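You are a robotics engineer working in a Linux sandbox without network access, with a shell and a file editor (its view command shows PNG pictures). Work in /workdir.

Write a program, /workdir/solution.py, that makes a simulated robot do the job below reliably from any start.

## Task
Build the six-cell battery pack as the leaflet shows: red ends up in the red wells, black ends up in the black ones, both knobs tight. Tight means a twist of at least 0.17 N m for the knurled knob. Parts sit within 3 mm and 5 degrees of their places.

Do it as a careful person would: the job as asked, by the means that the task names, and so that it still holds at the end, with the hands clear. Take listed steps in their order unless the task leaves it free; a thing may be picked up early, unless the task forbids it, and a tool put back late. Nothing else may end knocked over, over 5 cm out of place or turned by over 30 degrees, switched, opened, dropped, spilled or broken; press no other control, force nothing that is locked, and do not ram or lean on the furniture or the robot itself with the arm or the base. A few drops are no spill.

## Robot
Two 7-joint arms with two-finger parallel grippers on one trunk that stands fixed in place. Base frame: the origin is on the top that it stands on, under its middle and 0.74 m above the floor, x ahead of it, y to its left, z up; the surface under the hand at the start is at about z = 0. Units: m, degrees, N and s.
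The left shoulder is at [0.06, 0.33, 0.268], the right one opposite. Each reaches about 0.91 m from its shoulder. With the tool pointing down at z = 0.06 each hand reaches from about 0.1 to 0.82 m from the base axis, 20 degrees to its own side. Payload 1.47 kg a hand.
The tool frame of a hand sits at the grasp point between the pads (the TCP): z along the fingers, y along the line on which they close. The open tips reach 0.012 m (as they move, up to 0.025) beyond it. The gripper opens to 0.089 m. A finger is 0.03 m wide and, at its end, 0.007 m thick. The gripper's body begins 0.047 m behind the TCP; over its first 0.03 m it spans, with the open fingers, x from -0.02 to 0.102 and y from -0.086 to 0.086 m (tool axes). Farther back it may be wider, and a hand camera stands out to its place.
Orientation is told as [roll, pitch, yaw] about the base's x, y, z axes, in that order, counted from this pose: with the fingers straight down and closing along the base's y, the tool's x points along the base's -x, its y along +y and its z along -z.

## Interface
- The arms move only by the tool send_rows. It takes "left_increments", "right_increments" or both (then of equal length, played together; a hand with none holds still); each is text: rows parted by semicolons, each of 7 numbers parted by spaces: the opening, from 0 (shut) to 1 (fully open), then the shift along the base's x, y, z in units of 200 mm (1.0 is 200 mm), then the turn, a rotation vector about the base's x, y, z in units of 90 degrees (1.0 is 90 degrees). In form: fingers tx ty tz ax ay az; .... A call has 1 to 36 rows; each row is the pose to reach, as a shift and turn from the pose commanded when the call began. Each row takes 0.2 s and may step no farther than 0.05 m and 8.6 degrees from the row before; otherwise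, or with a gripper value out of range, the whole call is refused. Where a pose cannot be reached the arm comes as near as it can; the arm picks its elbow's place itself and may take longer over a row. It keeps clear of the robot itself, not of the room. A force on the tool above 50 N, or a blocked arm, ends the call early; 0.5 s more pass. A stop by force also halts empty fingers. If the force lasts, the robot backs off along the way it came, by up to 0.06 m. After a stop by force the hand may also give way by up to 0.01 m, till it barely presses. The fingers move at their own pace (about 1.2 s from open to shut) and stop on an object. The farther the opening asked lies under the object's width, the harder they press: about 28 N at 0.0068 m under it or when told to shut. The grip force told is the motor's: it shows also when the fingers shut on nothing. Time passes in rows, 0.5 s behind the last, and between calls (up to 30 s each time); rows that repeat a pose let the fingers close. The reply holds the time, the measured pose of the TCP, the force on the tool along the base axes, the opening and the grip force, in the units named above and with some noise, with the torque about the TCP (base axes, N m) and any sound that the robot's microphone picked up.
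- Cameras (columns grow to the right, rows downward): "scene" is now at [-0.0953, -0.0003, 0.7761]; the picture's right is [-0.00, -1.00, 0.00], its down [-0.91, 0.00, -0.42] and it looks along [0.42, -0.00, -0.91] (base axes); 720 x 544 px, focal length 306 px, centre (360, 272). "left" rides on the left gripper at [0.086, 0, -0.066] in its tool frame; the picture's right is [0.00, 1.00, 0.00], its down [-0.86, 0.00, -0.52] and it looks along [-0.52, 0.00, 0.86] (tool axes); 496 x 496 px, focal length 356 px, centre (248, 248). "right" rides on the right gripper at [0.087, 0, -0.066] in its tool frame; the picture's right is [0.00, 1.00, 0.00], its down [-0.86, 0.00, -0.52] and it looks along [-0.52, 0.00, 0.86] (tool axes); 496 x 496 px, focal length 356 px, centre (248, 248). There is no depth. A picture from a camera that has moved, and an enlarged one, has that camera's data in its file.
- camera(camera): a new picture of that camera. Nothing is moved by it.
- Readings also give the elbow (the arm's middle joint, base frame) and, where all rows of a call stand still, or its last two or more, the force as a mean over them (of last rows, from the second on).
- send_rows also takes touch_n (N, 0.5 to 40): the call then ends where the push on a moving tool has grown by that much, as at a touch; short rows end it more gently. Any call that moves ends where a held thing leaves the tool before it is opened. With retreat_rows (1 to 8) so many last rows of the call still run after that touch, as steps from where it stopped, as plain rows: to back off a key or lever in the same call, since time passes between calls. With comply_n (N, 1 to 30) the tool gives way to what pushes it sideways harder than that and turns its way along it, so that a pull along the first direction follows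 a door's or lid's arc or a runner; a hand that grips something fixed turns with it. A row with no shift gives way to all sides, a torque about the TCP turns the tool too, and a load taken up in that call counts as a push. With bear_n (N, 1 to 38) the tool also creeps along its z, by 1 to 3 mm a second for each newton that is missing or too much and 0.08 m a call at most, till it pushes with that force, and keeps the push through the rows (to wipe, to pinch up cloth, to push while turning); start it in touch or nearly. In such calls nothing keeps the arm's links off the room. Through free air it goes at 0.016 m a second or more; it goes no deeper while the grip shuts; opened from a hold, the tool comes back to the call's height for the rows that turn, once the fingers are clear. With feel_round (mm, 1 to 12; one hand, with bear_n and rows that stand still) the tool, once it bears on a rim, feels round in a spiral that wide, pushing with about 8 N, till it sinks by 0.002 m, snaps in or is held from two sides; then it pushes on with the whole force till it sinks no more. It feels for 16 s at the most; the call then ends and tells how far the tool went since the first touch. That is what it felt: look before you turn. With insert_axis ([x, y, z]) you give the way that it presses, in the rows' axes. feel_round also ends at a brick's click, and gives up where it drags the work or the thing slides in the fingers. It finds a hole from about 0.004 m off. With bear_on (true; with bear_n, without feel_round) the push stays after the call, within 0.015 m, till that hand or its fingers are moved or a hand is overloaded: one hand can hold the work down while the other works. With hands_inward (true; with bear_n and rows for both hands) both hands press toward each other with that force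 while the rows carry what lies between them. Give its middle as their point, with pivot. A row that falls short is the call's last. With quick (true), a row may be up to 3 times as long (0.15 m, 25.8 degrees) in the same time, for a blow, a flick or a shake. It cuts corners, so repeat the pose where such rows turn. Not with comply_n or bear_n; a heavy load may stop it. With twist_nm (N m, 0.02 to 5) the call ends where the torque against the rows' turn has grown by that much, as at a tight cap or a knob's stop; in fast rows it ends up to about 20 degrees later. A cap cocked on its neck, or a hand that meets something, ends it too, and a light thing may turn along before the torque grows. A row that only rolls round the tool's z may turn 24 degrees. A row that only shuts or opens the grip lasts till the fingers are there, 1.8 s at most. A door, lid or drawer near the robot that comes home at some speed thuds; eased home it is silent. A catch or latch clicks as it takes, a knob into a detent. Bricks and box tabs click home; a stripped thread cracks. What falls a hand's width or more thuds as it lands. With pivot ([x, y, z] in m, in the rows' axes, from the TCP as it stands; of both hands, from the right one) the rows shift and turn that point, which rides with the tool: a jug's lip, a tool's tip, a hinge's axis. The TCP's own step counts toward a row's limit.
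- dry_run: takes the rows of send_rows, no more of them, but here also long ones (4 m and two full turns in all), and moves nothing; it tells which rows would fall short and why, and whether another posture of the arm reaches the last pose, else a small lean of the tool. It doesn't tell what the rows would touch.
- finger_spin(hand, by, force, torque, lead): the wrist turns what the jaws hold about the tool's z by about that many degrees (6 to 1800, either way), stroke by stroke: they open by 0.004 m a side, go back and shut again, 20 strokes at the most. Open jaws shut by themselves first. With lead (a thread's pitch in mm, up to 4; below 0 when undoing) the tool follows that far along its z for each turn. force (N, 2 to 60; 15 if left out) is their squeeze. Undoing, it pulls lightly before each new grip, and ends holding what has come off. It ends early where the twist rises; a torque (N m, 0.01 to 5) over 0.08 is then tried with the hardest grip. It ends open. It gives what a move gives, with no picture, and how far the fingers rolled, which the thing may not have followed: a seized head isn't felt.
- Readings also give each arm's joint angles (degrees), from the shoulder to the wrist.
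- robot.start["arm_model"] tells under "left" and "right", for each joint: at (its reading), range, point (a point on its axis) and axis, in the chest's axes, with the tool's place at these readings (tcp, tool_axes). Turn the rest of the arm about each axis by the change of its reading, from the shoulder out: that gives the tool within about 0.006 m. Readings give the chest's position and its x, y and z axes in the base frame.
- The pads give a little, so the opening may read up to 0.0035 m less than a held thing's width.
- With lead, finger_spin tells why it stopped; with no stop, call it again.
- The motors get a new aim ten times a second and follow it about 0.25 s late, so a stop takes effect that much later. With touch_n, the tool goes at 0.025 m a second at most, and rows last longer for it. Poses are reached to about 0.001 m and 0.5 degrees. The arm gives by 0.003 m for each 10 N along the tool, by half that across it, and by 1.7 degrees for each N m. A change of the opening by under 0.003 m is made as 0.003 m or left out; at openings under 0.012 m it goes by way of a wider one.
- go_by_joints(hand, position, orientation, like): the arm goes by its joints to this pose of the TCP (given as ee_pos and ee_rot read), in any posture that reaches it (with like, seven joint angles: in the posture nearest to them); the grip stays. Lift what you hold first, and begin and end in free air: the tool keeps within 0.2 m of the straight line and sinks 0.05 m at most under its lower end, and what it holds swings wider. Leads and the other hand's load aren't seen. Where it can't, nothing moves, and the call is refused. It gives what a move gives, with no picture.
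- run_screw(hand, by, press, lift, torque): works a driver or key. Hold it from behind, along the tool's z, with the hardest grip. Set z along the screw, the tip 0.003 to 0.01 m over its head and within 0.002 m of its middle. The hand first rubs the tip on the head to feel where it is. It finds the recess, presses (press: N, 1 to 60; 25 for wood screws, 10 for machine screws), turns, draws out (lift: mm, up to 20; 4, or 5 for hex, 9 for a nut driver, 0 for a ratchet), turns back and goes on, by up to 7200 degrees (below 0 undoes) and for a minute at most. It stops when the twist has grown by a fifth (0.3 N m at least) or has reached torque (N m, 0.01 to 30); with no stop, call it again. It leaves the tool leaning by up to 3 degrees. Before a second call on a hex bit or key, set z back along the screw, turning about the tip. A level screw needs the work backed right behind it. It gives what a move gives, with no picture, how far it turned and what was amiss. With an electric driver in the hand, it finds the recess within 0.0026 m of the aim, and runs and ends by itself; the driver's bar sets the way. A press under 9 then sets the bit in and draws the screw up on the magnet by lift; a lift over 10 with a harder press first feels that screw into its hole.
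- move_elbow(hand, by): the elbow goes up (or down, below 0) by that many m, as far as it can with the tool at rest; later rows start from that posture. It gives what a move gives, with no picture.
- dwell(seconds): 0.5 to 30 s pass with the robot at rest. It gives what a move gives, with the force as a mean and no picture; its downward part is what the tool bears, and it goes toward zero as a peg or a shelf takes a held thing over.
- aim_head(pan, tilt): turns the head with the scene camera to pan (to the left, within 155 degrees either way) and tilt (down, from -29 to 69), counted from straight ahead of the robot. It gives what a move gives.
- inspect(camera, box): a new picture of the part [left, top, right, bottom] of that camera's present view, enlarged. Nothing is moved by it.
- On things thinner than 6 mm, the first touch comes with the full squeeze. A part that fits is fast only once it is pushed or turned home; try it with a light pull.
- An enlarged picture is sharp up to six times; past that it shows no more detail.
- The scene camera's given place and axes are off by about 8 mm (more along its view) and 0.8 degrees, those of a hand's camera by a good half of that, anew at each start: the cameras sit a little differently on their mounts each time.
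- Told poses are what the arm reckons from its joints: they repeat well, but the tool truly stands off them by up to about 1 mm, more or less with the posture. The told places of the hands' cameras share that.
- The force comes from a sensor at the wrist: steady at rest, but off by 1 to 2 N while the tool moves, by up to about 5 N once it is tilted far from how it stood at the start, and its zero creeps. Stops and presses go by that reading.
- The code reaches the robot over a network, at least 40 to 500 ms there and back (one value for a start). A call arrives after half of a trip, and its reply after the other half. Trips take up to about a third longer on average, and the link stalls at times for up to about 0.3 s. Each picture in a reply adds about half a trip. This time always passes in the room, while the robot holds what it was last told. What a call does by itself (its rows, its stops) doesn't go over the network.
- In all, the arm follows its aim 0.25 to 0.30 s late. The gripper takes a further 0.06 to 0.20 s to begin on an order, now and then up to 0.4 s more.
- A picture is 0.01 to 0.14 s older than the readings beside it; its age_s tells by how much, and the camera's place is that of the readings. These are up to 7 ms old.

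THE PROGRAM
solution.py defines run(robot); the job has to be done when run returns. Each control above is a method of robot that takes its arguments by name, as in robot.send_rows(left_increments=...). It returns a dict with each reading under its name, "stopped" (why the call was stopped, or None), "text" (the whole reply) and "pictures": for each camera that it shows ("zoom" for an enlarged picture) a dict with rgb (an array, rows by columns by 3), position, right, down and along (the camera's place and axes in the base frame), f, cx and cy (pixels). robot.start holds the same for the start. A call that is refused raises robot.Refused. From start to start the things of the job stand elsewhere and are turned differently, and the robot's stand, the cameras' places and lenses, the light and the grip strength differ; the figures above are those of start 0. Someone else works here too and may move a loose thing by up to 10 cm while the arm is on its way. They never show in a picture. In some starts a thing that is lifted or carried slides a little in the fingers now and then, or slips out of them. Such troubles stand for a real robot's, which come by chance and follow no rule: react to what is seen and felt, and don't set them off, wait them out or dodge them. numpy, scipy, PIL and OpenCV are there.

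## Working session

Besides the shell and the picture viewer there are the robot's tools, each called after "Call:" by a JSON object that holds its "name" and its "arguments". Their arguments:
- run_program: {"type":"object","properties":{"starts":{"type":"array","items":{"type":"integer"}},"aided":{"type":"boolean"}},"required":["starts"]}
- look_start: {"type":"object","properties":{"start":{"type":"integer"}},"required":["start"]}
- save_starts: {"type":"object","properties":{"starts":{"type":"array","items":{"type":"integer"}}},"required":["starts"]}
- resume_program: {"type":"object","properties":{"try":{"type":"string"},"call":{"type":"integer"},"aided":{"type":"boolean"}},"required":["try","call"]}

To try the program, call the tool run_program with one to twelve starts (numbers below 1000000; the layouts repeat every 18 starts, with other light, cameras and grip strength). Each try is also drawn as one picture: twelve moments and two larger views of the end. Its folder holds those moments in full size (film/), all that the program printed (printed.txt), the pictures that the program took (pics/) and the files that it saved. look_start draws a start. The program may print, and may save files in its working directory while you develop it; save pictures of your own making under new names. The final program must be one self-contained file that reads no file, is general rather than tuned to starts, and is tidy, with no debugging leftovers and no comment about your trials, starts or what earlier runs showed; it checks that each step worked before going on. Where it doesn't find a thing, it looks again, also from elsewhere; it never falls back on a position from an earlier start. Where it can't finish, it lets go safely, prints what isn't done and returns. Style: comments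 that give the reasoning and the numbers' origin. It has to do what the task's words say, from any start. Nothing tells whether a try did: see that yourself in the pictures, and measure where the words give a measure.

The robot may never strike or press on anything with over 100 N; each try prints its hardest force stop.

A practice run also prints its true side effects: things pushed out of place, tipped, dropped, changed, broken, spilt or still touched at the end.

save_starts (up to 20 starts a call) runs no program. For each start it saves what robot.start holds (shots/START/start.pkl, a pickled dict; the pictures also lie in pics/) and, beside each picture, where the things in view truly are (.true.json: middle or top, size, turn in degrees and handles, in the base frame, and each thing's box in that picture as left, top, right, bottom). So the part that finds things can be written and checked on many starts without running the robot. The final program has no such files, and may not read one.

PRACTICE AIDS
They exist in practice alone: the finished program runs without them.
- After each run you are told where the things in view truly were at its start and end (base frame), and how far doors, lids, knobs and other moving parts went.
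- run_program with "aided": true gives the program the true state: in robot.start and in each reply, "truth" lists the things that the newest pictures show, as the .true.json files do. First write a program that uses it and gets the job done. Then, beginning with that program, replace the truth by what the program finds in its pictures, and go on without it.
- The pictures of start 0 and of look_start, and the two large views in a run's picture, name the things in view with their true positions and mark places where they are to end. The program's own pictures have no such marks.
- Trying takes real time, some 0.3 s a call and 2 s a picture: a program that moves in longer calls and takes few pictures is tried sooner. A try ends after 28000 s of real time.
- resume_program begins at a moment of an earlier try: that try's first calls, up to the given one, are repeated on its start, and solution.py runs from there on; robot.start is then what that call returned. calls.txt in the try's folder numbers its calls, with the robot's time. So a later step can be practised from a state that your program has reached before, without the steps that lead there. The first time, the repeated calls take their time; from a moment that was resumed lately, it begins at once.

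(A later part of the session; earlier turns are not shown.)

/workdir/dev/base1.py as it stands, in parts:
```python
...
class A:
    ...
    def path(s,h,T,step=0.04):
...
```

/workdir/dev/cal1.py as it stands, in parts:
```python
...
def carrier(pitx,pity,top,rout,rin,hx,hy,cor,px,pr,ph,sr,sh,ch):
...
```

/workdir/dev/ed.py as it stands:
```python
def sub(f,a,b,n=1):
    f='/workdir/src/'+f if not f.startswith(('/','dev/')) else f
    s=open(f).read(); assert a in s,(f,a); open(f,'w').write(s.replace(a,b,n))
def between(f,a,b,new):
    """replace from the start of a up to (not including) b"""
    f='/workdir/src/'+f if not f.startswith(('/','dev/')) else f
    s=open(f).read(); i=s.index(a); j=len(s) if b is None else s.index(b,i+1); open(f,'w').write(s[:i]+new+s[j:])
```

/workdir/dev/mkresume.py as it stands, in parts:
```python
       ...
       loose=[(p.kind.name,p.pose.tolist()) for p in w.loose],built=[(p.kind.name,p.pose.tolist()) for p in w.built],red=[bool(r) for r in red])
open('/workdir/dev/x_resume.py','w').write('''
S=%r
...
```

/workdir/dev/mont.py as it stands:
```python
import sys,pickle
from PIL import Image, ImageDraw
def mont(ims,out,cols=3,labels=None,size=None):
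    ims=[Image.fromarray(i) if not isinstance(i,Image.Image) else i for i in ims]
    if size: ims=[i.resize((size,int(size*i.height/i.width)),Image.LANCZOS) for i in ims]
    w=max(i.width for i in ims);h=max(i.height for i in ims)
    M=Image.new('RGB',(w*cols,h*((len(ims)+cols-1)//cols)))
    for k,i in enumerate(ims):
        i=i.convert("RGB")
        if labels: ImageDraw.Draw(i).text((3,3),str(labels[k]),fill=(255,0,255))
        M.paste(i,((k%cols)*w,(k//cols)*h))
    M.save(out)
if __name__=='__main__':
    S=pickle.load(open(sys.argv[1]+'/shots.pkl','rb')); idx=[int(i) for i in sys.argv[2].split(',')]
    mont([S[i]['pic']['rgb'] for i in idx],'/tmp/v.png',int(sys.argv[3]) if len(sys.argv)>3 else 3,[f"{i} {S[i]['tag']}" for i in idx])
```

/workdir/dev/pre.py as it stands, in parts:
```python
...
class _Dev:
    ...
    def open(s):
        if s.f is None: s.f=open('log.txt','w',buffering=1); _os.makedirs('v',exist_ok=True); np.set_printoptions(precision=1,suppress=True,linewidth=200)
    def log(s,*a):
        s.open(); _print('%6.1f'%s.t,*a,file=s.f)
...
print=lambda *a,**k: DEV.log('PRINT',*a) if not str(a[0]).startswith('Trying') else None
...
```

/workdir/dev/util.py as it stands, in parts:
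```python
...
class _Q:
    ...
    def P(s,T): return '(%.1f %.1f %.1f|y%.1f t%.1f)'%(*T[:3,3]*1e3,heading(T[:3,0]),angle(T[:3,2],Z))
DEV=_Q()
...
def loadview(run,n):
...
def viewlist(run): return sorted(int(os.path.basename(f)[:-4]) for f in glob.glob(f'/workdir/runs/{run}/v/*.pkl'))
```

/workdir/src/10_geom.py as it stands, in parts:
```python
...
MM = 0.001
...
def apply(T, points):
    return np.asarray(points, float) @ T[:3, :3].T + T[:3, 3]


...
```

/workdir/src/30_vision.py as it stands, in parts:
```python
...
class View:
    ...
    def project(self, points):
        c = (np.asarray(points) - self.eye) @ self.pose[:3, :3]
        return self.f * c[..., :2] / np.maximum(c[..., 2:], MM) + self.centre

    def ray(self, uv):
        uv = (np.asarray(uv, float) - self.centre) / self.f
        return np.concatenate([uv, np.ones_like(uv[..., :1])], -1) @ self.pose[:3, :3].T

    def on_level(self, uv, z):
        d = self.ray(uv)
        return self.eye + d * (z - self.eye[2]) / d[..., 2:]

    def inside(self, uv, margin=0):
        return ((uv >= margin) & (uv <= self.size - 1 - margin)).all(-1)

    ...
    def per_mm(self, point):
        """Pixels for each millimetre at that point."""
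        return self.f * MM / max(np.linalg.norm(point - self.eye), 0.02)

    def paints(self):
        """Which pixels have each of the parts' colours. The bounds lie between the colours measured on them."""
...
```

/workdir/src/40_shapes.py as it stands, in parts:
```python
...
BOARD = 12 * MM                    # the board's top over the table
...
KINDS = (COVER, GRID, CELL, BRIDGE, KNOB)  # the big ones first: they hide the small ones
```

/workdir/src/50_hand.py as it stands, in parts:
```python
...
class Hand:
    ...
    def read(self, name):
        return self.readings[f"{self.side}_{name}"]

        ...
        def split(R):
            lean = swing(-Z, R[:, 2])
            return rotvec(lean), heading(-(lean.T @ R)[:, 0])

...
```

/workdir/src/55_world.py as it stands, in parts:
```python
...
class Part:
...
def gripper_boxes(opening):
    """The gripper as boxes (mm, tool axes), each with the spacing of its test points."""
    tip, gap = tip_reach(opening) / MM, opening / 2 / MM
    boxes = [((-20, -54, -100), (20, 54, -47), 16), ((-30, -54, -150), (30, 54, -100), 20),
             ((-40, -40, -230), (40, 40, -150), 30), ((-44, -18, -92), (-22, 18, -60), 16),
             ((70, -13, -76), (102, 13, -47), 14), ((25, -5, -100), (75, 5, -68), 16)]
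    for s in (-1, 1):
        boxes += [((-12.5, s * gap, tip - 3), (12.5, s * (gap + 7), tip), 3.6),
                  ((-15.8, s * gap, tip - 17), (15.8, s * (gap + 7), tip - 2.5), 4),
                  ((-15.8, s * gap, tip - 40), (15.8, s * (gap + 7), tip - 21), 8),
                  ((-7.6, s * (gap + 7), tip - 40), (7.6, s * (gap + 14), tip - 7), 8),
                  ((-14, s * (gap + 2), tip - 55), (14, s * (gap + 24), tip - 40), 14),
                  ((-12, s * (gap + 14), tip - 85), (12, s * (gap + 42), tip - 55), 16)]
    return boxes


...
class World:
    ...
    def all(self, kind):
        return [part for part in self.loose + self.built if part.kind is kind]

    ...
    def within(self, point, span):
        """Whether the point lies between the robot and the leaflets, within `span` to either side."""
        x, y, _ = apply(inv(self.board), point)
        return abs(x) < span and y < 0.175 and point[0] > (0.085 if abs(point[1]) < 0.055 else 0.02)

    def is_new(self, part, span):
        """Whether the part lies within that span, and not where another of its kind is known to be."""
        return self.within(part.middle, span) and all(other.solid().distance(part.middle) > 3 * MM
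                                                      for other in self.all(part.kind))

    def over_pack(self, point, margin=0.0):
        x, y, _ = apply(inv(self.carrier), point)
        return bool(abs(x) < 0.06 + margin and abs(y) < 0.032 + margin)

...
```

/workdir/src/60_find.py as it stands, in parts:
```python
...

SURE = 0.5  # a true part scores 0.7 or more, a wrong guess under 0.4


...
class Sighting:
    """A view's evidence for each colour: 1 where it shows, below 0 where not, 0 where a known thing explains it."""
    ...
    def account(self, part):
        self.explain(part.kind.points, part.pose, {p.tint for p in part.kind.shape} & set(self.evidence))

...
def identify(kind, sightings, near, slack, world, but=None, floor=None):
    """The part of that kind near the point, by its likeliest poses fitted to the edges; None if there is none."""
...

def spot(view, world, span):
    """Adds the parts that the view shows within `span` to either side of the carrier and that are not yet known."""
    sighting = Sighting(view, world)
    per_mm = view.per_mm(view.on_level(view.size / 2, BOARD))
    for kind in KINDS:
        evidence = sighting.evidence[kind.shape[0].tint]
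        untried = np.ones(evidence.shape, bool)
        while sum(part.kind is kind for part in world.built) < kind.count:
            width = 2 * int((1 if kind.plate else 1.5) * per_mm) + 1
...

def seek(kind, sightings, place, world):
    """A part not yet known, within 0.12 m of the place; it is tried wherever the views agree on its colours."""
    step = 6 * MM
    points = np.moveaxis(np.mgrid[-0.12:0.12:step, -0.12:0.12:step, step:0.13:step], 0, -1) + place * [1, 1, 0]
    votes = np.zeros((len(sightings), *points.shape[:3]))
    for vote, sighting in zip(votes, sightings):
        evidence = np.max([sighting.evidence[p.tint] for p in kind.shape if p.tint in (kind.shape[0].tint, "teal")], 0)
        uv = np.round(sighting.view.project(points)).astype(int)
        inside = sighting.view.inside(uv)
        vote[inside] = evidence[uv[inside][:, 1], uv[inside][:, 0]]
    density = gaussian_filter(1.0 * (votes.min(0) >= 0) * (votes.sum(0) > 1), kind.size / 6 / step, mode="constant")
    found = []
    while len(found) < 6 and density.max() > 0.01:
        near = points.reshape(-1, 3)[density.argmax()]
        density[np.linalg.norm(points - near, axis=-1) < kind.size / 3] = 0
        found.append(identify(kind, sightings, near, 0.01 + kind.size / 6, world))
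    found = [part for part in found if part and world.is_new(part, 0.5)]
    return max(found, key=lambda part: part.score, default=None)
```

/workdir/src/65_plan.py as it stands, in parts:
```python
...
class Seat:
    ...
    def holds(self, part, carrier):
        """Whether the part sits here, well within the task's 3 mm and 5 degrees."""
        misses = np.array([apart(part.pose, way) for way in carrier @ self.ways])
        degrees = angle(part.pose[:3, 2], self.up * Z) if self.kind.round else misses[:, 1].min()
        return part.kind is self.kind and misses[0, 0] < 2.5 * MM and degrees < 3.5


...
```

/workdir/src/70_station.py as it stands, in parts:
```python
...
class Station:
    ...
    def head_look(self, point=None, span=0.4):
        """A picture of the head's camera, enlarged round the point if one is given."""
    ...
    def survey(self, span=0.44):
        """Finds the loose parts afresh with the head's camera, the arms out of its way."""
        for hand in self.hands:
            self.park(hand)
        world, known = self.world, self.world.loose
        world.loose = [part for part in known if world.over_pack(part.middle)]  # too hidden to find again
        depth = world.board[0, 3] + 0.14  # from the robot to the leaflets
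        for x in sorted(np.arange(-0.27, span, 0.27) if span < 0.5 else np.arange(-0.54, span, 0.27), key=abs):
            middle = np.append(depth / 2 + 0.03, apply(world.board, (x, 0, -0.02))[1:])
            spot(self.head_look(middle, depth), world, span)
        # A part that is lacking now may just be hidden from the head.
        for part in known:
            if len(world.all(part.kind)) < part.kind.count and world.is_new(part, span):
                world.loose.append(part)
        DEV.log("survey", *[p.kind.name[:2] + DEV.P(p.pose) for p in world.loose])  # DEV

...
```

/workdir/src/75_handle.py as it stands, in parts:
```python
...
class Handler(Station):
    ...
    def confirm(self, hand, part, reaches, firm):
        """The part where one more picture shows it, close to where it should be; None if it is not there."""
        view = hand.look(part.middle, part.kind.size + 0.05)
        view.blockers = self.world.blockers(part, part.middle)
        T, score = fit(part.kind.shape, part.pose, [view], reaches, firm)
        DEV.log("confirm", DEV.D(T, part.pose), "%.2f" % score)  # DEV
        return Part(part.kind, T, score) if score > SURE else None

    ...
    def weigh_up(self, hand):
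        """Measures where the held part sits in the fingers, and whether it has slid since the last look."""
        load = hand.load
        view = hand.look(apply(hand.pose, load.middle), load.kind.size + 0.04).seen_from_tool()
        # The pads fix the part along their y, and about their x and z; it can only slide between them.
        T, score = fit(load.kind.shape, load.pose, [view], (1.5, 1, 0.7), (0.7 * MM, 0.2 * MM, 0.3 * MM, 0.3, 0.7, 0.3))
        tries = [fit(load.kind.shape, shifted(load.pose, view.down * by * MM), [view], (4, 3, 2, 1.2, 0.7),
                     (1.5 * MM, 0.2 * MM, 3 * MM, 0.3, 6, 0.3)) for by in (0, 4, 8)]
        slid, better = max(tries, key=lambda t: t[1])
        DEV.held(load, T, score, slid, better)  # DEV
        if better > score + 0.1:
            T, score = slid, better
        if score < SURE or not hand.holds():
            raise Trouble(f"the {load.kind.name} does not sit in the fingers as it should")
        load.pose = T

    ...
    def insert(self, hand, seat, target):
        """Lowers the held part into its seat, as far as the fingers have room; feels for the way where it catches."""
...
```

View /tmp/v.png

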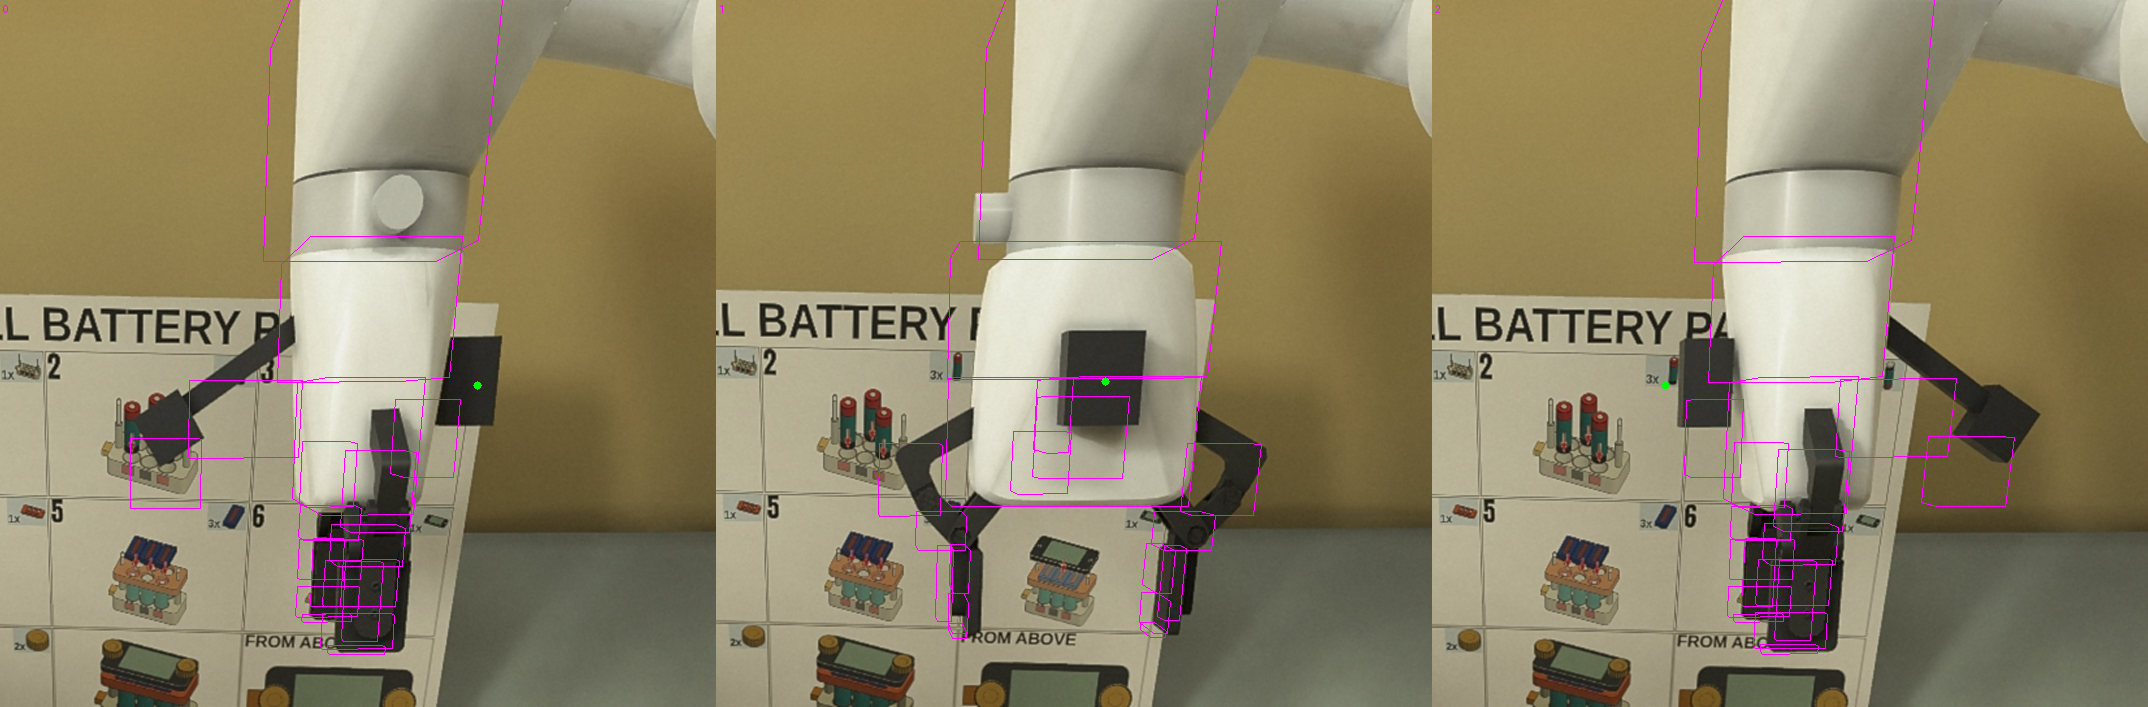

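```bash
cd /workdir; cat > /tmp/e.py <<'EOF'
import sys; sys.path.insert(0,'/workdir/dev')
from ed import *
sub('55_world.py','''             ((-40, -40, -230), (40, 40, -150), 30), ((-44, -18, -92), (-22, 18, -60), 16),
             ((70, -13, -76), (102, 13, -47), 14), ((25, -5, -100), (75, 5, -68), 16)]
''','''             ((-40, -40, -230), (40, 40, -150), 30), ((-56, -16, -117), (-28, 16, -81), 14),  # the box on its back
             ((72, -13, -97), (103, 13, -62), 14), ((30, -5, -124), (75, 5, -86), 16)]  # the camera and its bracket
''')
sub('60_find.py','''SURE = 0.5  # a true part scores 0.7 or more, a wrong guess under 0.4
''','''SURE = 0.5   # a true part scores 0.6 or more, a wrong guess under 0.4
THERE = 0.3  # at a known pose: glare or a like background may hide half of the edges, but bare wood scores under 0.15
''')
sub('75_handle.py','return Part(part.kind, T, score) if score > SURE else None','return Part(part.kind, T, score) if score > THERE else None')
sub('75_handle.py','''        if better > score + 0.1:
            T, score = slid, better
        if score < SURE or not hand.holds():
''','''        least = THERE
        if better > score + 0.1:
            T, score, least = slid, better, SURE
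        if score < least or not hand.holds():
''')
EOF
python3 /tmp/e.py; grep -h -B1 -A1 "confirm .* 0\.\(1[0-9]\|4[0-9]\)$" runs/02[135]*/log.txt runs/037*/log.txt | cut -c1-120; grep -v "^.......    \.[0-9]* " runs/037_start87/log.txt | grep -v " hole " | sed -n '4,6p;/ 4[0-9][0-9]\.. survey/p' | cut -c1-600
```

```text
 595.4     .350 view right
 595.4 confirm d[0.1 0.  4.8] r[-1.4  2.1  0. ] 0.11
 596.9     .351 r send_rows x3  (278.4 -39.4 159.8|y120.1 t179.8) op 88.7 g 0 F [ 0.2 -0.7 -0.6] M [11.  3.  1.] q [ 12 
--
1077.0     .655 view left
1077.0 confirm d[0.1 0.3 0.1] r[-0. -0. -0.] 0.46
1077.0 TROUBLE the cell has moved
--
1122.4     .681 view left
1122.4 confirm d[0.  0.  0.1] r[-0.   0.  -0.1] 0.47
1122.4 TROUBLE the cell has moved
--
1507.0     .909 view right
1507.0 confirm d[-0.5  0.1  0.1] r[ 0.1 -0.  -0. ] 0.49
1507.0 TROUBLE the cell has moved
--
1542.2     .931 view right
1542.2 confirm d[-0.4  0.1  0.1] r[ 0.  -0.3 -0. ] 0.47
1542.2 TROUBLE the cell has moved
--
1577.0     .953 view right
1577.0 confirm d[-0.7 -0.2  0.1] r[ 0.   0.1 -0.1] 0.49
1577.0 TROUBLE the cell has moved
--
1755.5     .1053 view right
1755.5 confirm d[ 0.   0.1 -4.2] r[ 0.  -0.8  0. ] 0.13
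1757.0     .1054 r send_rows x3  (278.2 -38.7 159.2|y120.3 t179.8) op 88.7 g 0 F [1.  0.3 0. ] M [-1. 13.  3.] q [ 19 -1
--
1915.3     .1143 view right
1915.3 confirm d[0.1 0.1 1.5] r[ 0.1  0.  -0. ] 0.10
1917.2     .1144 r send_rows x3  (278.2 -39.5 160.1|y119.6 t179.5) op 88.7 g 0 F [ 0.9  0.6 -0.1] M [-7. 12.  3.] q [ 20
--
1947.8     .1163 view right
1947.8 confirm d[-0.3  0.7  0.1] r[0.  0.1 0. ] 0.46
1947.8 TROUBLE the cell has moved
 102.4 head (318.7 -44.1 35.0|y-90.7 t0.7) 0.9068541300527241
 102.4 survey co(301.5 -180.6 22.0|y-89.9 t0.0) gr(405.3 -179.7 18.5|y90.1 t0.0) ce(304.3 241.1 46.9|y5.5 t0.0) ce(431.0 -43.3 47.0|y7.1 t0.0) ce(334.8 115.9 47.1|y-2.0 t180.0) ce(301.4 186.0 47.0|y4.0 t0.0) br(231.8 -141.0 18.1|y152.9 t0.0) kn(255.0 -57.7 18.9|y-0.1 t0.0) kn(392.0 298.0 12.2|y0.7 t90.7) br(285.2 -324.4 18.0|y134.3 t0.0) br(438.9 -351.1 10.7|y-113.5 t37.4)
 124.2 examined cell (430.9 -43.6 47.3|y-178.4 t0.0) 0.80 was (431.0 -43.3 47.0|y7.1 t0.0)
 436.0 survey co(301.6 -180.5 22.0|y-89.9 t0.0) gr(405.3 -179.6 18.5|y90.1 t0.0) br(231.8 -140.9 18.1|y152.8 t0.0) kn(254.9 -57.6 18.8|y-0.0 t0.0) kn(391.9 298.0 12.2|y0.6 t90.6) br(285.2 -324.4 18.0|y134.3 t0.0) br(439.0 -351.3 10.6|y-112.9 t37.2)
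```

```bash
cd /workdir/dev; export OMP_NUM_THREADS=1; rm -f /tmp/v.png; grep -B4 " survey" ../runs/037_start87/log.txt | grep view | head -4; cat reg.py; python3 - <<'EOF'
from util import *
ns=[n for n in viewlist('037_start87') if loadview('037_start87',n).cam=='scene'][:8]; print(ns)
for n in ns[4:7]:
    v=loadview('037_start87',n); uv=v.project(np.array([0.405,0.18,0.047]))
    if v.inside(uv,60):
        x,y=uv.astype(int); P=v.paints(); c=lambda a:cv2.resize(a[y-60:y+60,x-90:x+90].astype(np.uint8),None,fx=4,fy=4,interpolation=cv2.INTER_NEAREST)
        m=np.dstack([P['red']*255,P['teal']*255,P['dark']*255])
        mont([c(v.rgb),c(m)],'/tmp/v.png',2,[n,n]); print(n,v.white,v.per_mm(np.array([0.405,0.18,0.047])))
EOF
```

```text
 102.4     .61 view scene
 102.4     .62 view scene
 355.8     .195 view scene
 355.8     .196 view scene
"""offline regression of surveys and examinations over recorded runs: reg.py 'glob'"""
from util import *
import multiprocessing as mp
def err(p,truth):
    c=[t for t in truth if TRUE.get(t['name']) is p.kind]
    if not c: return None,9,0
    t=min(c,key=lambda t:np.linalg.norm(p.middle-t['centre']))
    dt=abs(p.tilt-t['tilt'])
    if p.kind is GRID: dt=min(dt,abs(180-p.tilt-t['tilt']))
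    return t,np.linalg.norm(p.middle-t['centre']),dt
def one(r):
    out=[]; views=[]; E=[]; t0=time.process_time(); ns=0; SE=[]
    for l in open(f'/workdir/runs/{r}/log.txt'):
        a=l.split()
        if len(a)>3 and a[2]=='view': views.append(int(a[1][1:]))
        elif len(a)>2 and (a[1]=='examined' or 'not where it was seen' in l):
            V=[loadview(r,n) for n in views[-2:]]; w=V[-1].world
            if not V[0].truth: continue
            if a[1]=='examined':
                kind=KIND[a[2]]; was=np.array(l.split('was (')[1].split('|')[0].split(),float)*MM
            else: kind=KIND[a[3]]; was=V[0].on_level(V[0].size/2,0.03)
            old=min([p for p in w.loose if p.kind is kind],key=lambda p:np.linalg.norm(p.middle-was))
            p=identify(kind,[Sighting(v,w,old) for v in V],old.middle,0.018,w,old)
            if p is None:
                t,d,_=err(old,V[0].truth+V[1].truth)
                if d<0.03: out.append(f'X#{views[-1]} {kind.name} NONE true {t["centre"]} t{t["tilt"]}')
                continue
            t,d,dt=err(p,V[0].truth+V[1].truth); E.append((d,abs(p.middle[2]-t['centre'][2]) if t else 0))
            if d>0.0027 or dt>5: out.append(f'X#{views[-1]} {kind.name} {DEV.P(p.pose)} {p.score:.2f} true {t and (t["centre"],t["tilt"])}')
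        elif len(a)>1 and a[1]=='survey':
            V=[loadview(r,n) for n in views[-3:]]
            if any(v.cam!='scene' or not v.truth for v in V): continue
            w=V[0].world; ns+=1
            for v in V: spot(v,w,0.44)
            truth=list({tuple(t['centre']):t for v in V for t in v.truth if t['name'] in TRUE}.values())
            Es=[err(p,truth) for p in w.loose]
            bad=[f'{p.kind.name}{DEV.P(p.pose)}{p.score:.2f} d{e[1]*1e3:.0f}' for p,e in zip(w.loose,Es) if e[1]>0.012 or (e[2]>25 and p.kind is not KNOB)]
            miss=[(t['name'].split()[-1],t['centre'],t['tilt']) for t in truth if all(np.linalg.norm(p.middle-t['centre'])>0.012 for p in w.loose+w.built if p.kind is TRUE[t['name']])]
            if bad or miss: out.append(f'S#{views[-1]} {bad} miss {miss}')
    E=np.array(E or [(0,0)])*1e3
    return f'{r}: {len(E)} ex, med {np.median(E[:,0]):.1f} z90 {np.percentile(E[:,1],90):.1f}; {ns} surveys; {time.process_time()-t0:.0f}s'+''.join('\n    '+o[:230] for o in out)
if __name__=='__main__':
    runs=sorted(os.path.basename(r) for g in sys.argv[1:] for r in glob.glob('/workdir/runs/'+g))
    with mp.Pool(os.cpu_count()) as P:
        for s in P.imap(one,runs): print(s,flush=True)
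[13, 14, 58, 59, 60, 61, 62, 194]
60 [ 0.025 -0.171] 1.0995219271838315
61 [ 0.025 -0.171] 1.1439448231363842
```

View /tmp/v.png

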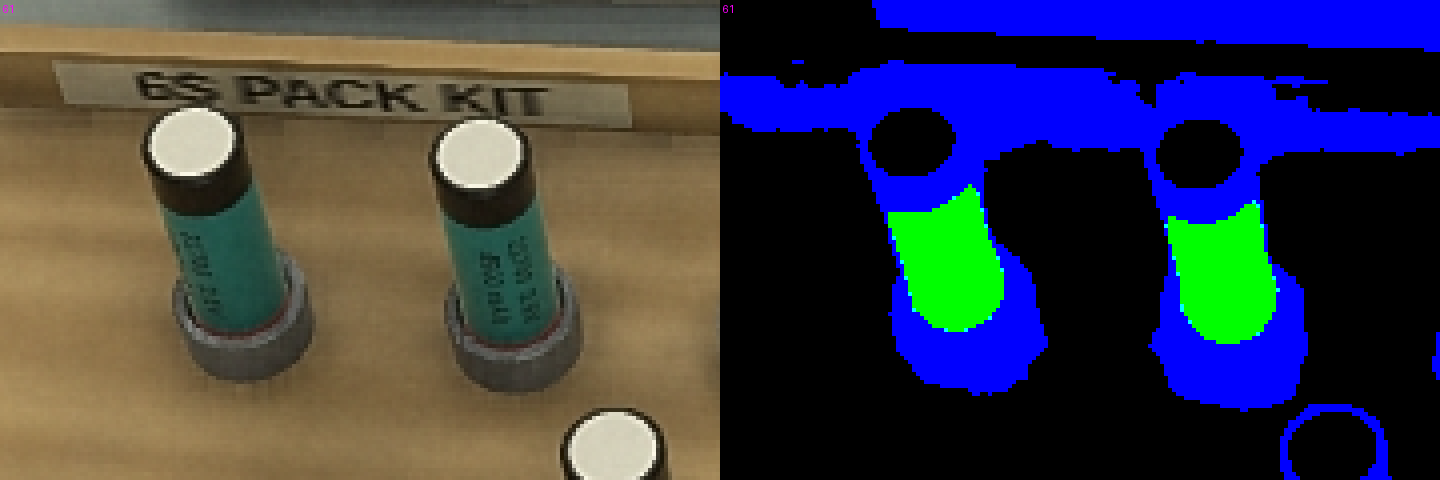

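```bash
cd /workdir/dev; export OMP_NUM_THREADS=1; python3 - <<'EOF'
from util import *
class D(type(DEV)):
    def guess(s,kind,near,p): print('  ',kind.name,near.round(3),p and (DEV.P(p.pose),round(p.score,2)))
import util; util.DEV=D()
V=[loadview('037_start87',n) for n in (60,61,62)]; w=V[0].world
for v in V: print(v.n); spot(v,w,0.44)
print([p.kind.name for p in w.loose])
EOF
```

```text
60
   cover [ 0.294 -0.179  0.025] ('(302.3 -180.9 20.6|y-90.7 t1.8)', np.float64(0.98))
   cover [0.486 0.063 0.025] ('(464.0 132.9 17.1|y92.7 t175.0)', np.float64(0.5))
   cover [0.452 0.188 0.025] ('(463.4 184.7 16.9|y92.2 t177.6)', np.float64(0.57))
   cover [0.321 0.174 0.025] None
   cover [0.321 0.23  0.025] None
   grid [ 0.401 -0.179  0.025] ('(406.0 -180.0 17.5|y89.9 t0.4)', np.float64(1.0))
   cell [0.307 0.243 0.025] ('(304.2 241.1 47.0|y5.4 t0.5)', np.float64(0.83))
   cell [ 0.436 -0.044  0.025] ('(430.8 -43.3 47.0|y5.9 t0.5)', np.float64(0.89))
   cell [0.34  0.117 0.025] ('(335.0 116.0 47.2|y-2.7 t179.2)', np.float64(0.89))
   cell [0.411 0.153 0.025] ('(413.1 153.3 43.7|y96.1 t44.4)', np.float64(0.38))
   cell [0.304 0.187 0.025] ('(301.3 185.9 47.0|y4.4 t0.5)', np.float64(0.87))
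   cell [0.41  0.214 0.025] ('(412.4 214.3 43.6|y101.4 t44.6)', np.float64(0.39))
   bridge [ 0.229 -0.14   0.025] ('(231.8 -141.0 18.2|y152.9 t1.0)', np.float64(0.94))
   knob [ 0.252 -0.057  0.025] ('(255.0 -57.7 18.8|y-0.2 t0.2)', np.float64(1.0))
61
   cover [0.452 0.188 0.025] ('(463.3 184.2 17.0|y92.4 t177.7)', np.float64(0.55))
   cover [0.327 0.171 0.025] ('(320.0 213.9 16.6|y86.5 t173.7)', np.float64(0.14))
   cover [0.326 0.228 0.025] ('(319.7 218.5 16.5|y86.4 t175.4)', np.float64(0.1))
   cell [0.412 0.153 0.025] ('(413.0 153.3 43.7|y96.4 t44.7)', np.float64(0.38))
   cell [0.411 0.214 0.025] ('(412.5 214.3 43.6|y103.0 t44.2)', np.float64(0.4))
   knob [0.384 0.293 0.025] ('(392.0 298.0 12.2|y0.7 t89.3)', np.float64(1.0))
62
   cover [ 0.455 -0.205  0.025] ('(552.1 -157.3 5.1|y-14.3 t1.5)', np.float64(0.3))
   bridge [ 0.282 -0.322  0.025] ('(285.2 -324.3 17.8|y134.1 t2.8)', np.float64(0.91))
   bridge [ 0.425 -0.344  0.025] ('(438.9 -351.1 10.7|y-113.5 t37.4)', np.float64(0.59))
['cover', 'grid', 'cell', 'cell', 'cell', 'cell', 'bridge', 'knob', 'knob', 'bridge', 'bridge']
```

```bash
cd /workdir; cat > /tmp/e.py <<'EOF'
import sys; sys.path.insert(0,'/workdir/dev')
from ed import *
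between('60_find.py','def spot(view, world, span):','def seek(','''def spot(kind, view, world, span):
    """Adds the parts of that kind, not yet known, that the view shows within `span` to either side of the carrier."""
    sighting = Sighting(view, world)
    per_mm = view.per_mm(view.on_level(view.size / 2, BOARD))
    evidence = sighting.evidence[kind.shape[0].tint]
    untried = np.ones(evidence.shape, bool)
    width = 2 * int((1 if kind.plate else 1.5) * per_mm) + 1
    least = (700 if kind.plate else 70) * per_mm ** 2
    while sum(part.kind is kind for part in world.built) < kind.count:
        mask = cv2.morphologyEx(((evidence > 0) & untried).astype(np.uint8), cv2.MORPH_OPEN,
                                np.ones((width, width), np.uint8))
        _, labels, stats, middles = cv2.connectedComponentsWithStats(mask)
        whole = (stats[:, :2] > 2).all(1) & (stats[:, :2] + stats[:, 2:4] < view.size - 2).all(1)
        blobs = [k for k in np.argsort(-stats[:, 4]) if k and whole[k] and stats[k, 4] > least
                 and view.ray(middles[k])[2] < -0.3 and world.within(view.on_level(middles[k], 0.05), span)]
        if not blobs:
            break
        k = blobs[0]
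        slack = min(0.06, 0.3 * stats[k, 2:4].max() / per_mm * MM + 0.2 * kind.size)
        floors = [None] + [world.top] * world.over_pack(view.on_level(middles[k], world.top + 0.01))
        found = [identify(kind, [sighting], view.on_level(middles[k], (floor or 0) + 0.025), slack, world, floor=floor)
                 for floor in floors]
        found = [part for part in found if part and world.is_new(part, span)
                 and all(np.linalg.norm(part.middle - place) > 15 * MM for place in world.missing[kind])]
        if found:
            world.loose.append(max(found, key=lambda part: part.score))
            sighting.account(world.loose[-1])
        else:
            untried[labels == k] = False
    # The kit holds only so many of each: the poorest fits beyond that number are something else.
    spare = len(world.all(kind)) - kind.count
    for part in sorted((p for p in world.loose if p.kind is kind), key=lambda p: p.score)[:max(spare, 0)]:
        world.loose.remove(part)


''')
between('70_station.py','        for x in sorted(np.arange(-0.27, span','        # A part that is lacking now','''        views = [self.head_look(np.append(depth / 2 + 0.03, apply(world.board, (x, 0, -0.02))[1:]), depth)
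                 for x in (0, -0.27, 0.27, -0.54, 0.54) if abs(x) < span]
        for kind, view in itertools.product(KINDS, views):
            spot(kind, view, world, span)
''')
sub('dev/reg.py','for v in V: spot(v,w,0.44)','for k,v in itertools.product(KINDS,V): spot(k,v,w,0.44)')
EOF
python3 /tmp/e.py; cd dev; export OMP_NUM_THREADS=1; python3 - <<'EOF'
from util import *
for r in sorted(glob.glob('/workdir/runs/037_*')):
    r=os.path.basename(r); L=open(f'/workdir/runs/{r}/log.txt').read().splitlines(); out=[]
    for i,l in enumerate(L):
        if l.split()[1:2]==['survey']:
            ns=[int(x.split()[1][1:]) for x in L[max(0,i-12):i] if 'view scene' in x][-3:]
            V=[loadview(r,n) for n in ns]; w=V[0].world; t=time.process_time()
            for k,v in itertools.product(KINDS,V): spot(k,v,w,0.44)
            n=len(w.loose)+len(w.built)
            if n!=13: out.append((ns[-1],n,len(re.findall(r'\w\w\(',l))+len(w.built),[k.name for k in KINDS if len(w.all(k))<k.count]))
    print(r,out,'%.1fs'%(time.process_time()-t),flush=True)
EOF
```

```text
037_start87 [] 0.7s
037_start88 [] 0.6s
037_start89 [] 0.6s
037_start90 [] 0.6s
037_start91 [(70, 12, 12, ['bridge']), (113, 12, 12, ['bridge']), (259, 12, 12, ['bridge']), (311, 12, 12, ['bridge']), (438, 12, 12, ['bridge']), (499, 12, 12, ['bridge']), (562, 12, 12, ['bridge']), (631, 12, 12, ['bridge']), (672, 12, 12, ['bridge'])] 0.6s
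037_start92 [] 0.7s
037_start93 [] 0.7s
037_start94 [] 0.7s
037_start95 [] 0.8s
037_start96 [] 0.6s
037_start97 [] 0.7s
037_start98 [] 0.8s
```

```bash
cd /workdir; for s in 91 97; do grep -B7 "did not get freely" runs/037_start$s/log.txt | cut -c1-330; echo; done; grep -B4 "did not get freely" runs/036_start86/log.txt | cut -c1-330; grep -l "leant on" runs/0[23]*/log.txt; for s in 96 97; do grep -B9 "did not close" runs/037_start$s/log.txt | grep -v view| cut -c1-200; echo; done
```

```text
 921.1     .542 l send_rows x8  (336.7 287.2 221.3|y16.5 t173.3) op 58.8 g 0 F [-0.2  0.7 -0.1] M [-9. -2.  1.] q [-23 -41  30 148  14  71  13] e0.52 
 923.5     .543 l send_rows x8  (238.7 87.1 182.6|y2.6 t170.5) op 58.8 g 0 F [-0.2  0.7 -0.2] M [-8. -1.  0.] q [ -7 -40  55 144  29  74  29] e0.51 
 925.8     .544 l send_rows x8  (225.0 -142.6 138.9|y-12.1 t166.2) op 58.8 g 0 F [-0.3  0.8  0.1] M [-11.  -3.   0.] q [-60 -38 118 100  33  78  34] e0.48 
 927.3     .545 l move_elbow x1 {'hand': 'left', 'by': 0.3} (225.4 -142.8 139.4|y-12.1 t166.5) op 58.8 g 0 F [ 0.   0.5 -0.5] M [-4.  1.  0.] q [-91 -23 158 102  10  71  50] e0.52  left hand out of reach, approached as far as the arm can: row 1
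 928.8     .546 l send_rows x4  (218.3 -230.1 122.8|y-18.1 t165.5) op 58.8 g 0 F [-0.5  0.7 -0.3] M [-6. -6.  0.] q [-92 -42 158  76  15  80  46] e0.45 
 929.8     .547 l move_elbow x1 {'hand': 'left', 'by': 0.3} (218.3 -230.1 123.3|y-18.1 t165.6) op 58.8 g 0 F [-0.2  0.6 -0.1] M [-7. -1.  0.] q [-92 -42 158  76  15  80  46] e0.45  left hand out of reach, approached as far as the arm can: row 1
 933.2     .548 l send_rows x4 {'touch_n': 5} (217.7 -228.7 64.9|y-17.6 t165.3) op 58.8 g 0 F [ 0.   0.7 -0.1] M [-10.   2.   2.] q [-103  -44  175   79    6   72   52] e0.44  left hand out of reach, approached as far as the arm can: row 3 (row 3: the arm would meet the other arm; short by 0.007 m and 0.0 degrees)
 933.2 TROUBLE the left arm did not get freely to a pose

 925.9 DIRECT bridge l c7.4 w47 gap6 at[-8.  0. 24.] lean+0/+0 yaw-38 -> (269 -30 t0) lean+0/+0 yaw-90
 928.4     .562 l send_rows x8  (280.4 502.0 257.3|y25.7 t179.9) op 58.8 g 0 F [ 0.7 -0.5 -0.4] M [ 7. 11. -2.] q [-46 -40   6 146   4  74 -16] e0.53 
 930.7     .563 l send_rows x8  (335.5 284.4 222.6|y10.0 t180.0) op 58.8 g 0 F [ 0.5 -0.5 -0.4] M [ 7.  8. -2.] q [-26 -45  30 150  22  72  -1] e0.51 
 932.9     .564 l send_rows x8  (258.1 72.3 182.3|y-8.5 t179.6) op 58.8 g 0 F [ 0.5 -0.3 -0.5] M [ 6.  6. -1.] q [ -9 -45  55 146  38  69  12] e0.50 
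 935.2     .565 l send_rows x8  (249.7 -158.7 141.4|y-27.1 t179.6) op 58.8 g 0 F [ 0.7 -0.3 -0.6] M [ 5.  9. -1.] q [-51 -37 109 110  40  62  15] e0.49 
 936.6     .566 l move_elbow x1 {'hand': 'left', 'by': 0.3} (249.7 -158.4 141.9|y-27.0 t179.5) op 58.8 g 0 F [ 0.6 -0.4 -0.5] M [ 7.  8. -1.] q [-70 -21 135 112  19  54  29] e0.53  left hand out of reach, approached as far as the arm can: row 1
 939.0     .567 l send_rows x6  (244.6 -294.1 116.3|y-38.2 t179.8) op 58.8 g 0 F [ 0.5 -0.2 -0.7] M [ 3.  7. -1.] q [-103  -42  175   75    4   63   33] e0.45  left hand out of reach, approached as far as the arm can: row 5 (row 5: the arm would meet the other arm; short by 0.01 m and 1.0 degrees)
 939.0 TROUBLE the left arm did not get freely to a pose

1553.8 examined cover (330.8 -120.4 16.8|y60.7 t180.0) 1.00 was (331.0 -119.0 17.2|y60.4 t180.0)
1553.8 STAGE cover r c27.0 w53 gap6 at[ 0.  0. 42.] lean+59/+0 yaw60 -> (330 -251 t59) lean-60/+0 yaw90
1558.8     .19 r send_rows x8  (339.8 -139.7 132.4|y32.6 t142.4) op 66.0 g 0 F [ 0.2  0.5 -0.1] M [-2.  2. -2.] q [ 23 -31  13 170  80  22 -74] e0.55 
1562.4     .20 r send_rows x6  (319.2 -149.9 119.8|y52.5 t124.5) op 66.0 g 0 F [ 0.1 -0.4  0.2] M [3. 2. 0.] q [  96  -22 -114  181  -64  -39  -17] e0.53  right hand out of reach, approached as far as the arm can: row 5 (row 5: the arm would meet the robot's body; short by 0.007 m and 6.0 degrees)
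1562.4 TROUBLE the right arm did not get freely to a pose
runs/021_start66/log.txt
runs/025_start72/log.txt
1276.6     .667 l send_rows x8  (287.2 330.9 134.8|y-9.9 t161.8) op 37.6 g 0 F [ 0.9 -0.5 -0.4] M [10. 14.  0.] q [-25 -29  28 156   9  68 -17] e0.55 
1278.0     .668 l send_rows x3  (240.8 298.3 120.3|y-15.1 t160.0) op 37.6 g 0 F [ 1.  -0.4  0. ] M [ 7. 14.  1.] q [-17 -37  29 163  14  71 -18] e0.53 
1281.2     .669 l send_rows x4 {'touch_n': 5} (240.3 297.1 65.1|y-14.9 t159.8) op 37.6 g 0 F [ 1.  -0.6 -0.1] M [10. 13. -1.] q [-19 -26  35 167  16  57 -16] e0.55 
1281.2 confirm d[-1.1  0.   0.2] r[0. 0. 0.] 0.95
1282.8     .671 l send_rows x2  (239.1 298.4 64.1|y-15.0 t160.1) op 37.6 g 0 F [ 1.1 -0.5  0.1] M [ 8. 14.  0.] q [-19 -26  35 167  15  56 -16] e0.55 
1285.5     .672 l send_rows x9 {'touch_n': 3.5} (238.9 298.3 40.7|y-15.0 t160.0) op 37.6 g 0 F [ 1.2 -0.6  0.2] M [10. 13.  0.] q [-20 -20  36 168  14  49 -14] e0.56 stopped in row 9 (left hand): TOUC
1286.9     .673 l send_rows x3  (239.0 298.3 40.7|y-15.0 t160.1) op 37.6 g 0 F [ 0.8 -0.6 -0. ] M [10. 11.  0.] q [-20 -20  36 168  14  49 -14] e0.56 
1288.5     .674 l send_rows x4  (238.7 298.4 63.9|y-14.9 t160.1) op 37.6 g 0 F [ 0.7 -0.2  0. ] M [ 4. 10.  1.] q [-19 -26  34 167  15  56 -16] e0.55 
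1288.5 TROUBLE the fingers did not close on the knob

 266.2     .165 r move_elbow x1 {'hand': 'right', 'by': 0.3} (201.2 304.4 126.3|y77.8 t137.9) op 25.9 g 0 F [-0.2 -0.3  0.2] M [ 2. -5. -4.] q [-75 -32 145 108  87  35 -77] e0.49  right hand out of re
 269.7     .166 r send_rows x4 {'touch_n': 5} (200.8 303.1 58.3|y77.3 t138.0) op 25.9 g 0 F [0.1 0.  0.2] M [-1. -2. -1.] q [-79 -40 149 106  98  34 -87] e0.47 
 269.7 confirm d[-2.3  0.7  0.2] r[-0.6  0.   0.3] 0.76
 271.0     .168 r send_rows x2  (200.1 305.1 59.1|y78.0 t138.6) op 25.9 g 0 F [-0.1 -0.2  0. ] M [ 2. -4. -2.] q [-78 -40 149 106  97  34 -86] e0.46 
 272.0     .169 r send_rows x2  (198.9 305.0 59.0|y78.0 t138.4) op 25.9 g 0 F [ 0.  -0.1  0. ] M [ 1. -2. -1.] q [-78 -40 149 106  97  34 -86] e0.46 
 274.8     .170 r send_rows x10 {'touch_n': 3.5} (192.4 305.0 35.1|y78.0 t138.5) op 25.9 g 0 F [ 0.3 -0.2  1.1] M [ 0. -4.  0.] q [-80 -42 152 105 101  33 -89] e0.45 stopped in row 10 (right hand): TO
 276.1     .171 r send_rows x3  (192.5 305.0 35.1|y78.0 t138.4) op 25.9 g 0 F [ 0.  -0.1  0.9] M [-2. -4. -1.] q [-80 -42 152 105 101  33 -89] e0.45 
 277.9     .172 r send_rows x5  (198.8 304.8 58.5|y78.0 t138.4) op 25.9 g 0 F [-0.1 -0.4  0.1] M [ 3. -4. -3.] q [-79 -40 150 106  97  34 -86] e0.47 
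 277.9 TROUBLE the fingers did not close on the cell
```

```bash
cd /workdir; ls; ls src; wc -l src/*.py; awk 'length>120 && !/# DEV/' src/*.py; cat build.py
```

```text
build.py
dev
pics
runs
shots
solution.py
src
start0
10_geom.py
20_chain.py
30_vision.py
40_shapes.py
45_calib.py
50_hand.py
55_world.py
60_find.py
65_plan.py
70_station.py
75_handle.py
80_job.py
   121 src/10_geom.py
    65 src/20_chain.py
   257 src/30_vision.py
   115 src/40_shapes.py
    83 src/45_calib.py
   277 src/50_hand.py
   196 src/55_world.py
   222 src/60_find.py
   302 src/65_plan.py
   252 src/70_station.py
   251 src/75_handle.py
   212 src/80_job.py
  2353 total
import glob,sys,re
mode=sys.argv[1] if len(sys.argv)>1 else 'dev'
files=sorted(glob.glob('/workdir/src/*.py'))
src='\n\n\n'.join(open(f).read().strip('\n') for f in files)+'\n'
if mode=='final':
    src=''.join(l for l in src.splitlines(True) if not l.rstrip().endswith('# DEV'))
else:
    src+='\n\n'+open('/workdir/dev/pre.py').read()
    for extra in sys.argv[2:]: src+='\n\n'+open(extra).read()
compile(src,'solution.py','exec')
open('/workdir/solution.py','w').write(src); print(mode,len(src.splitlines()),'lines')
```

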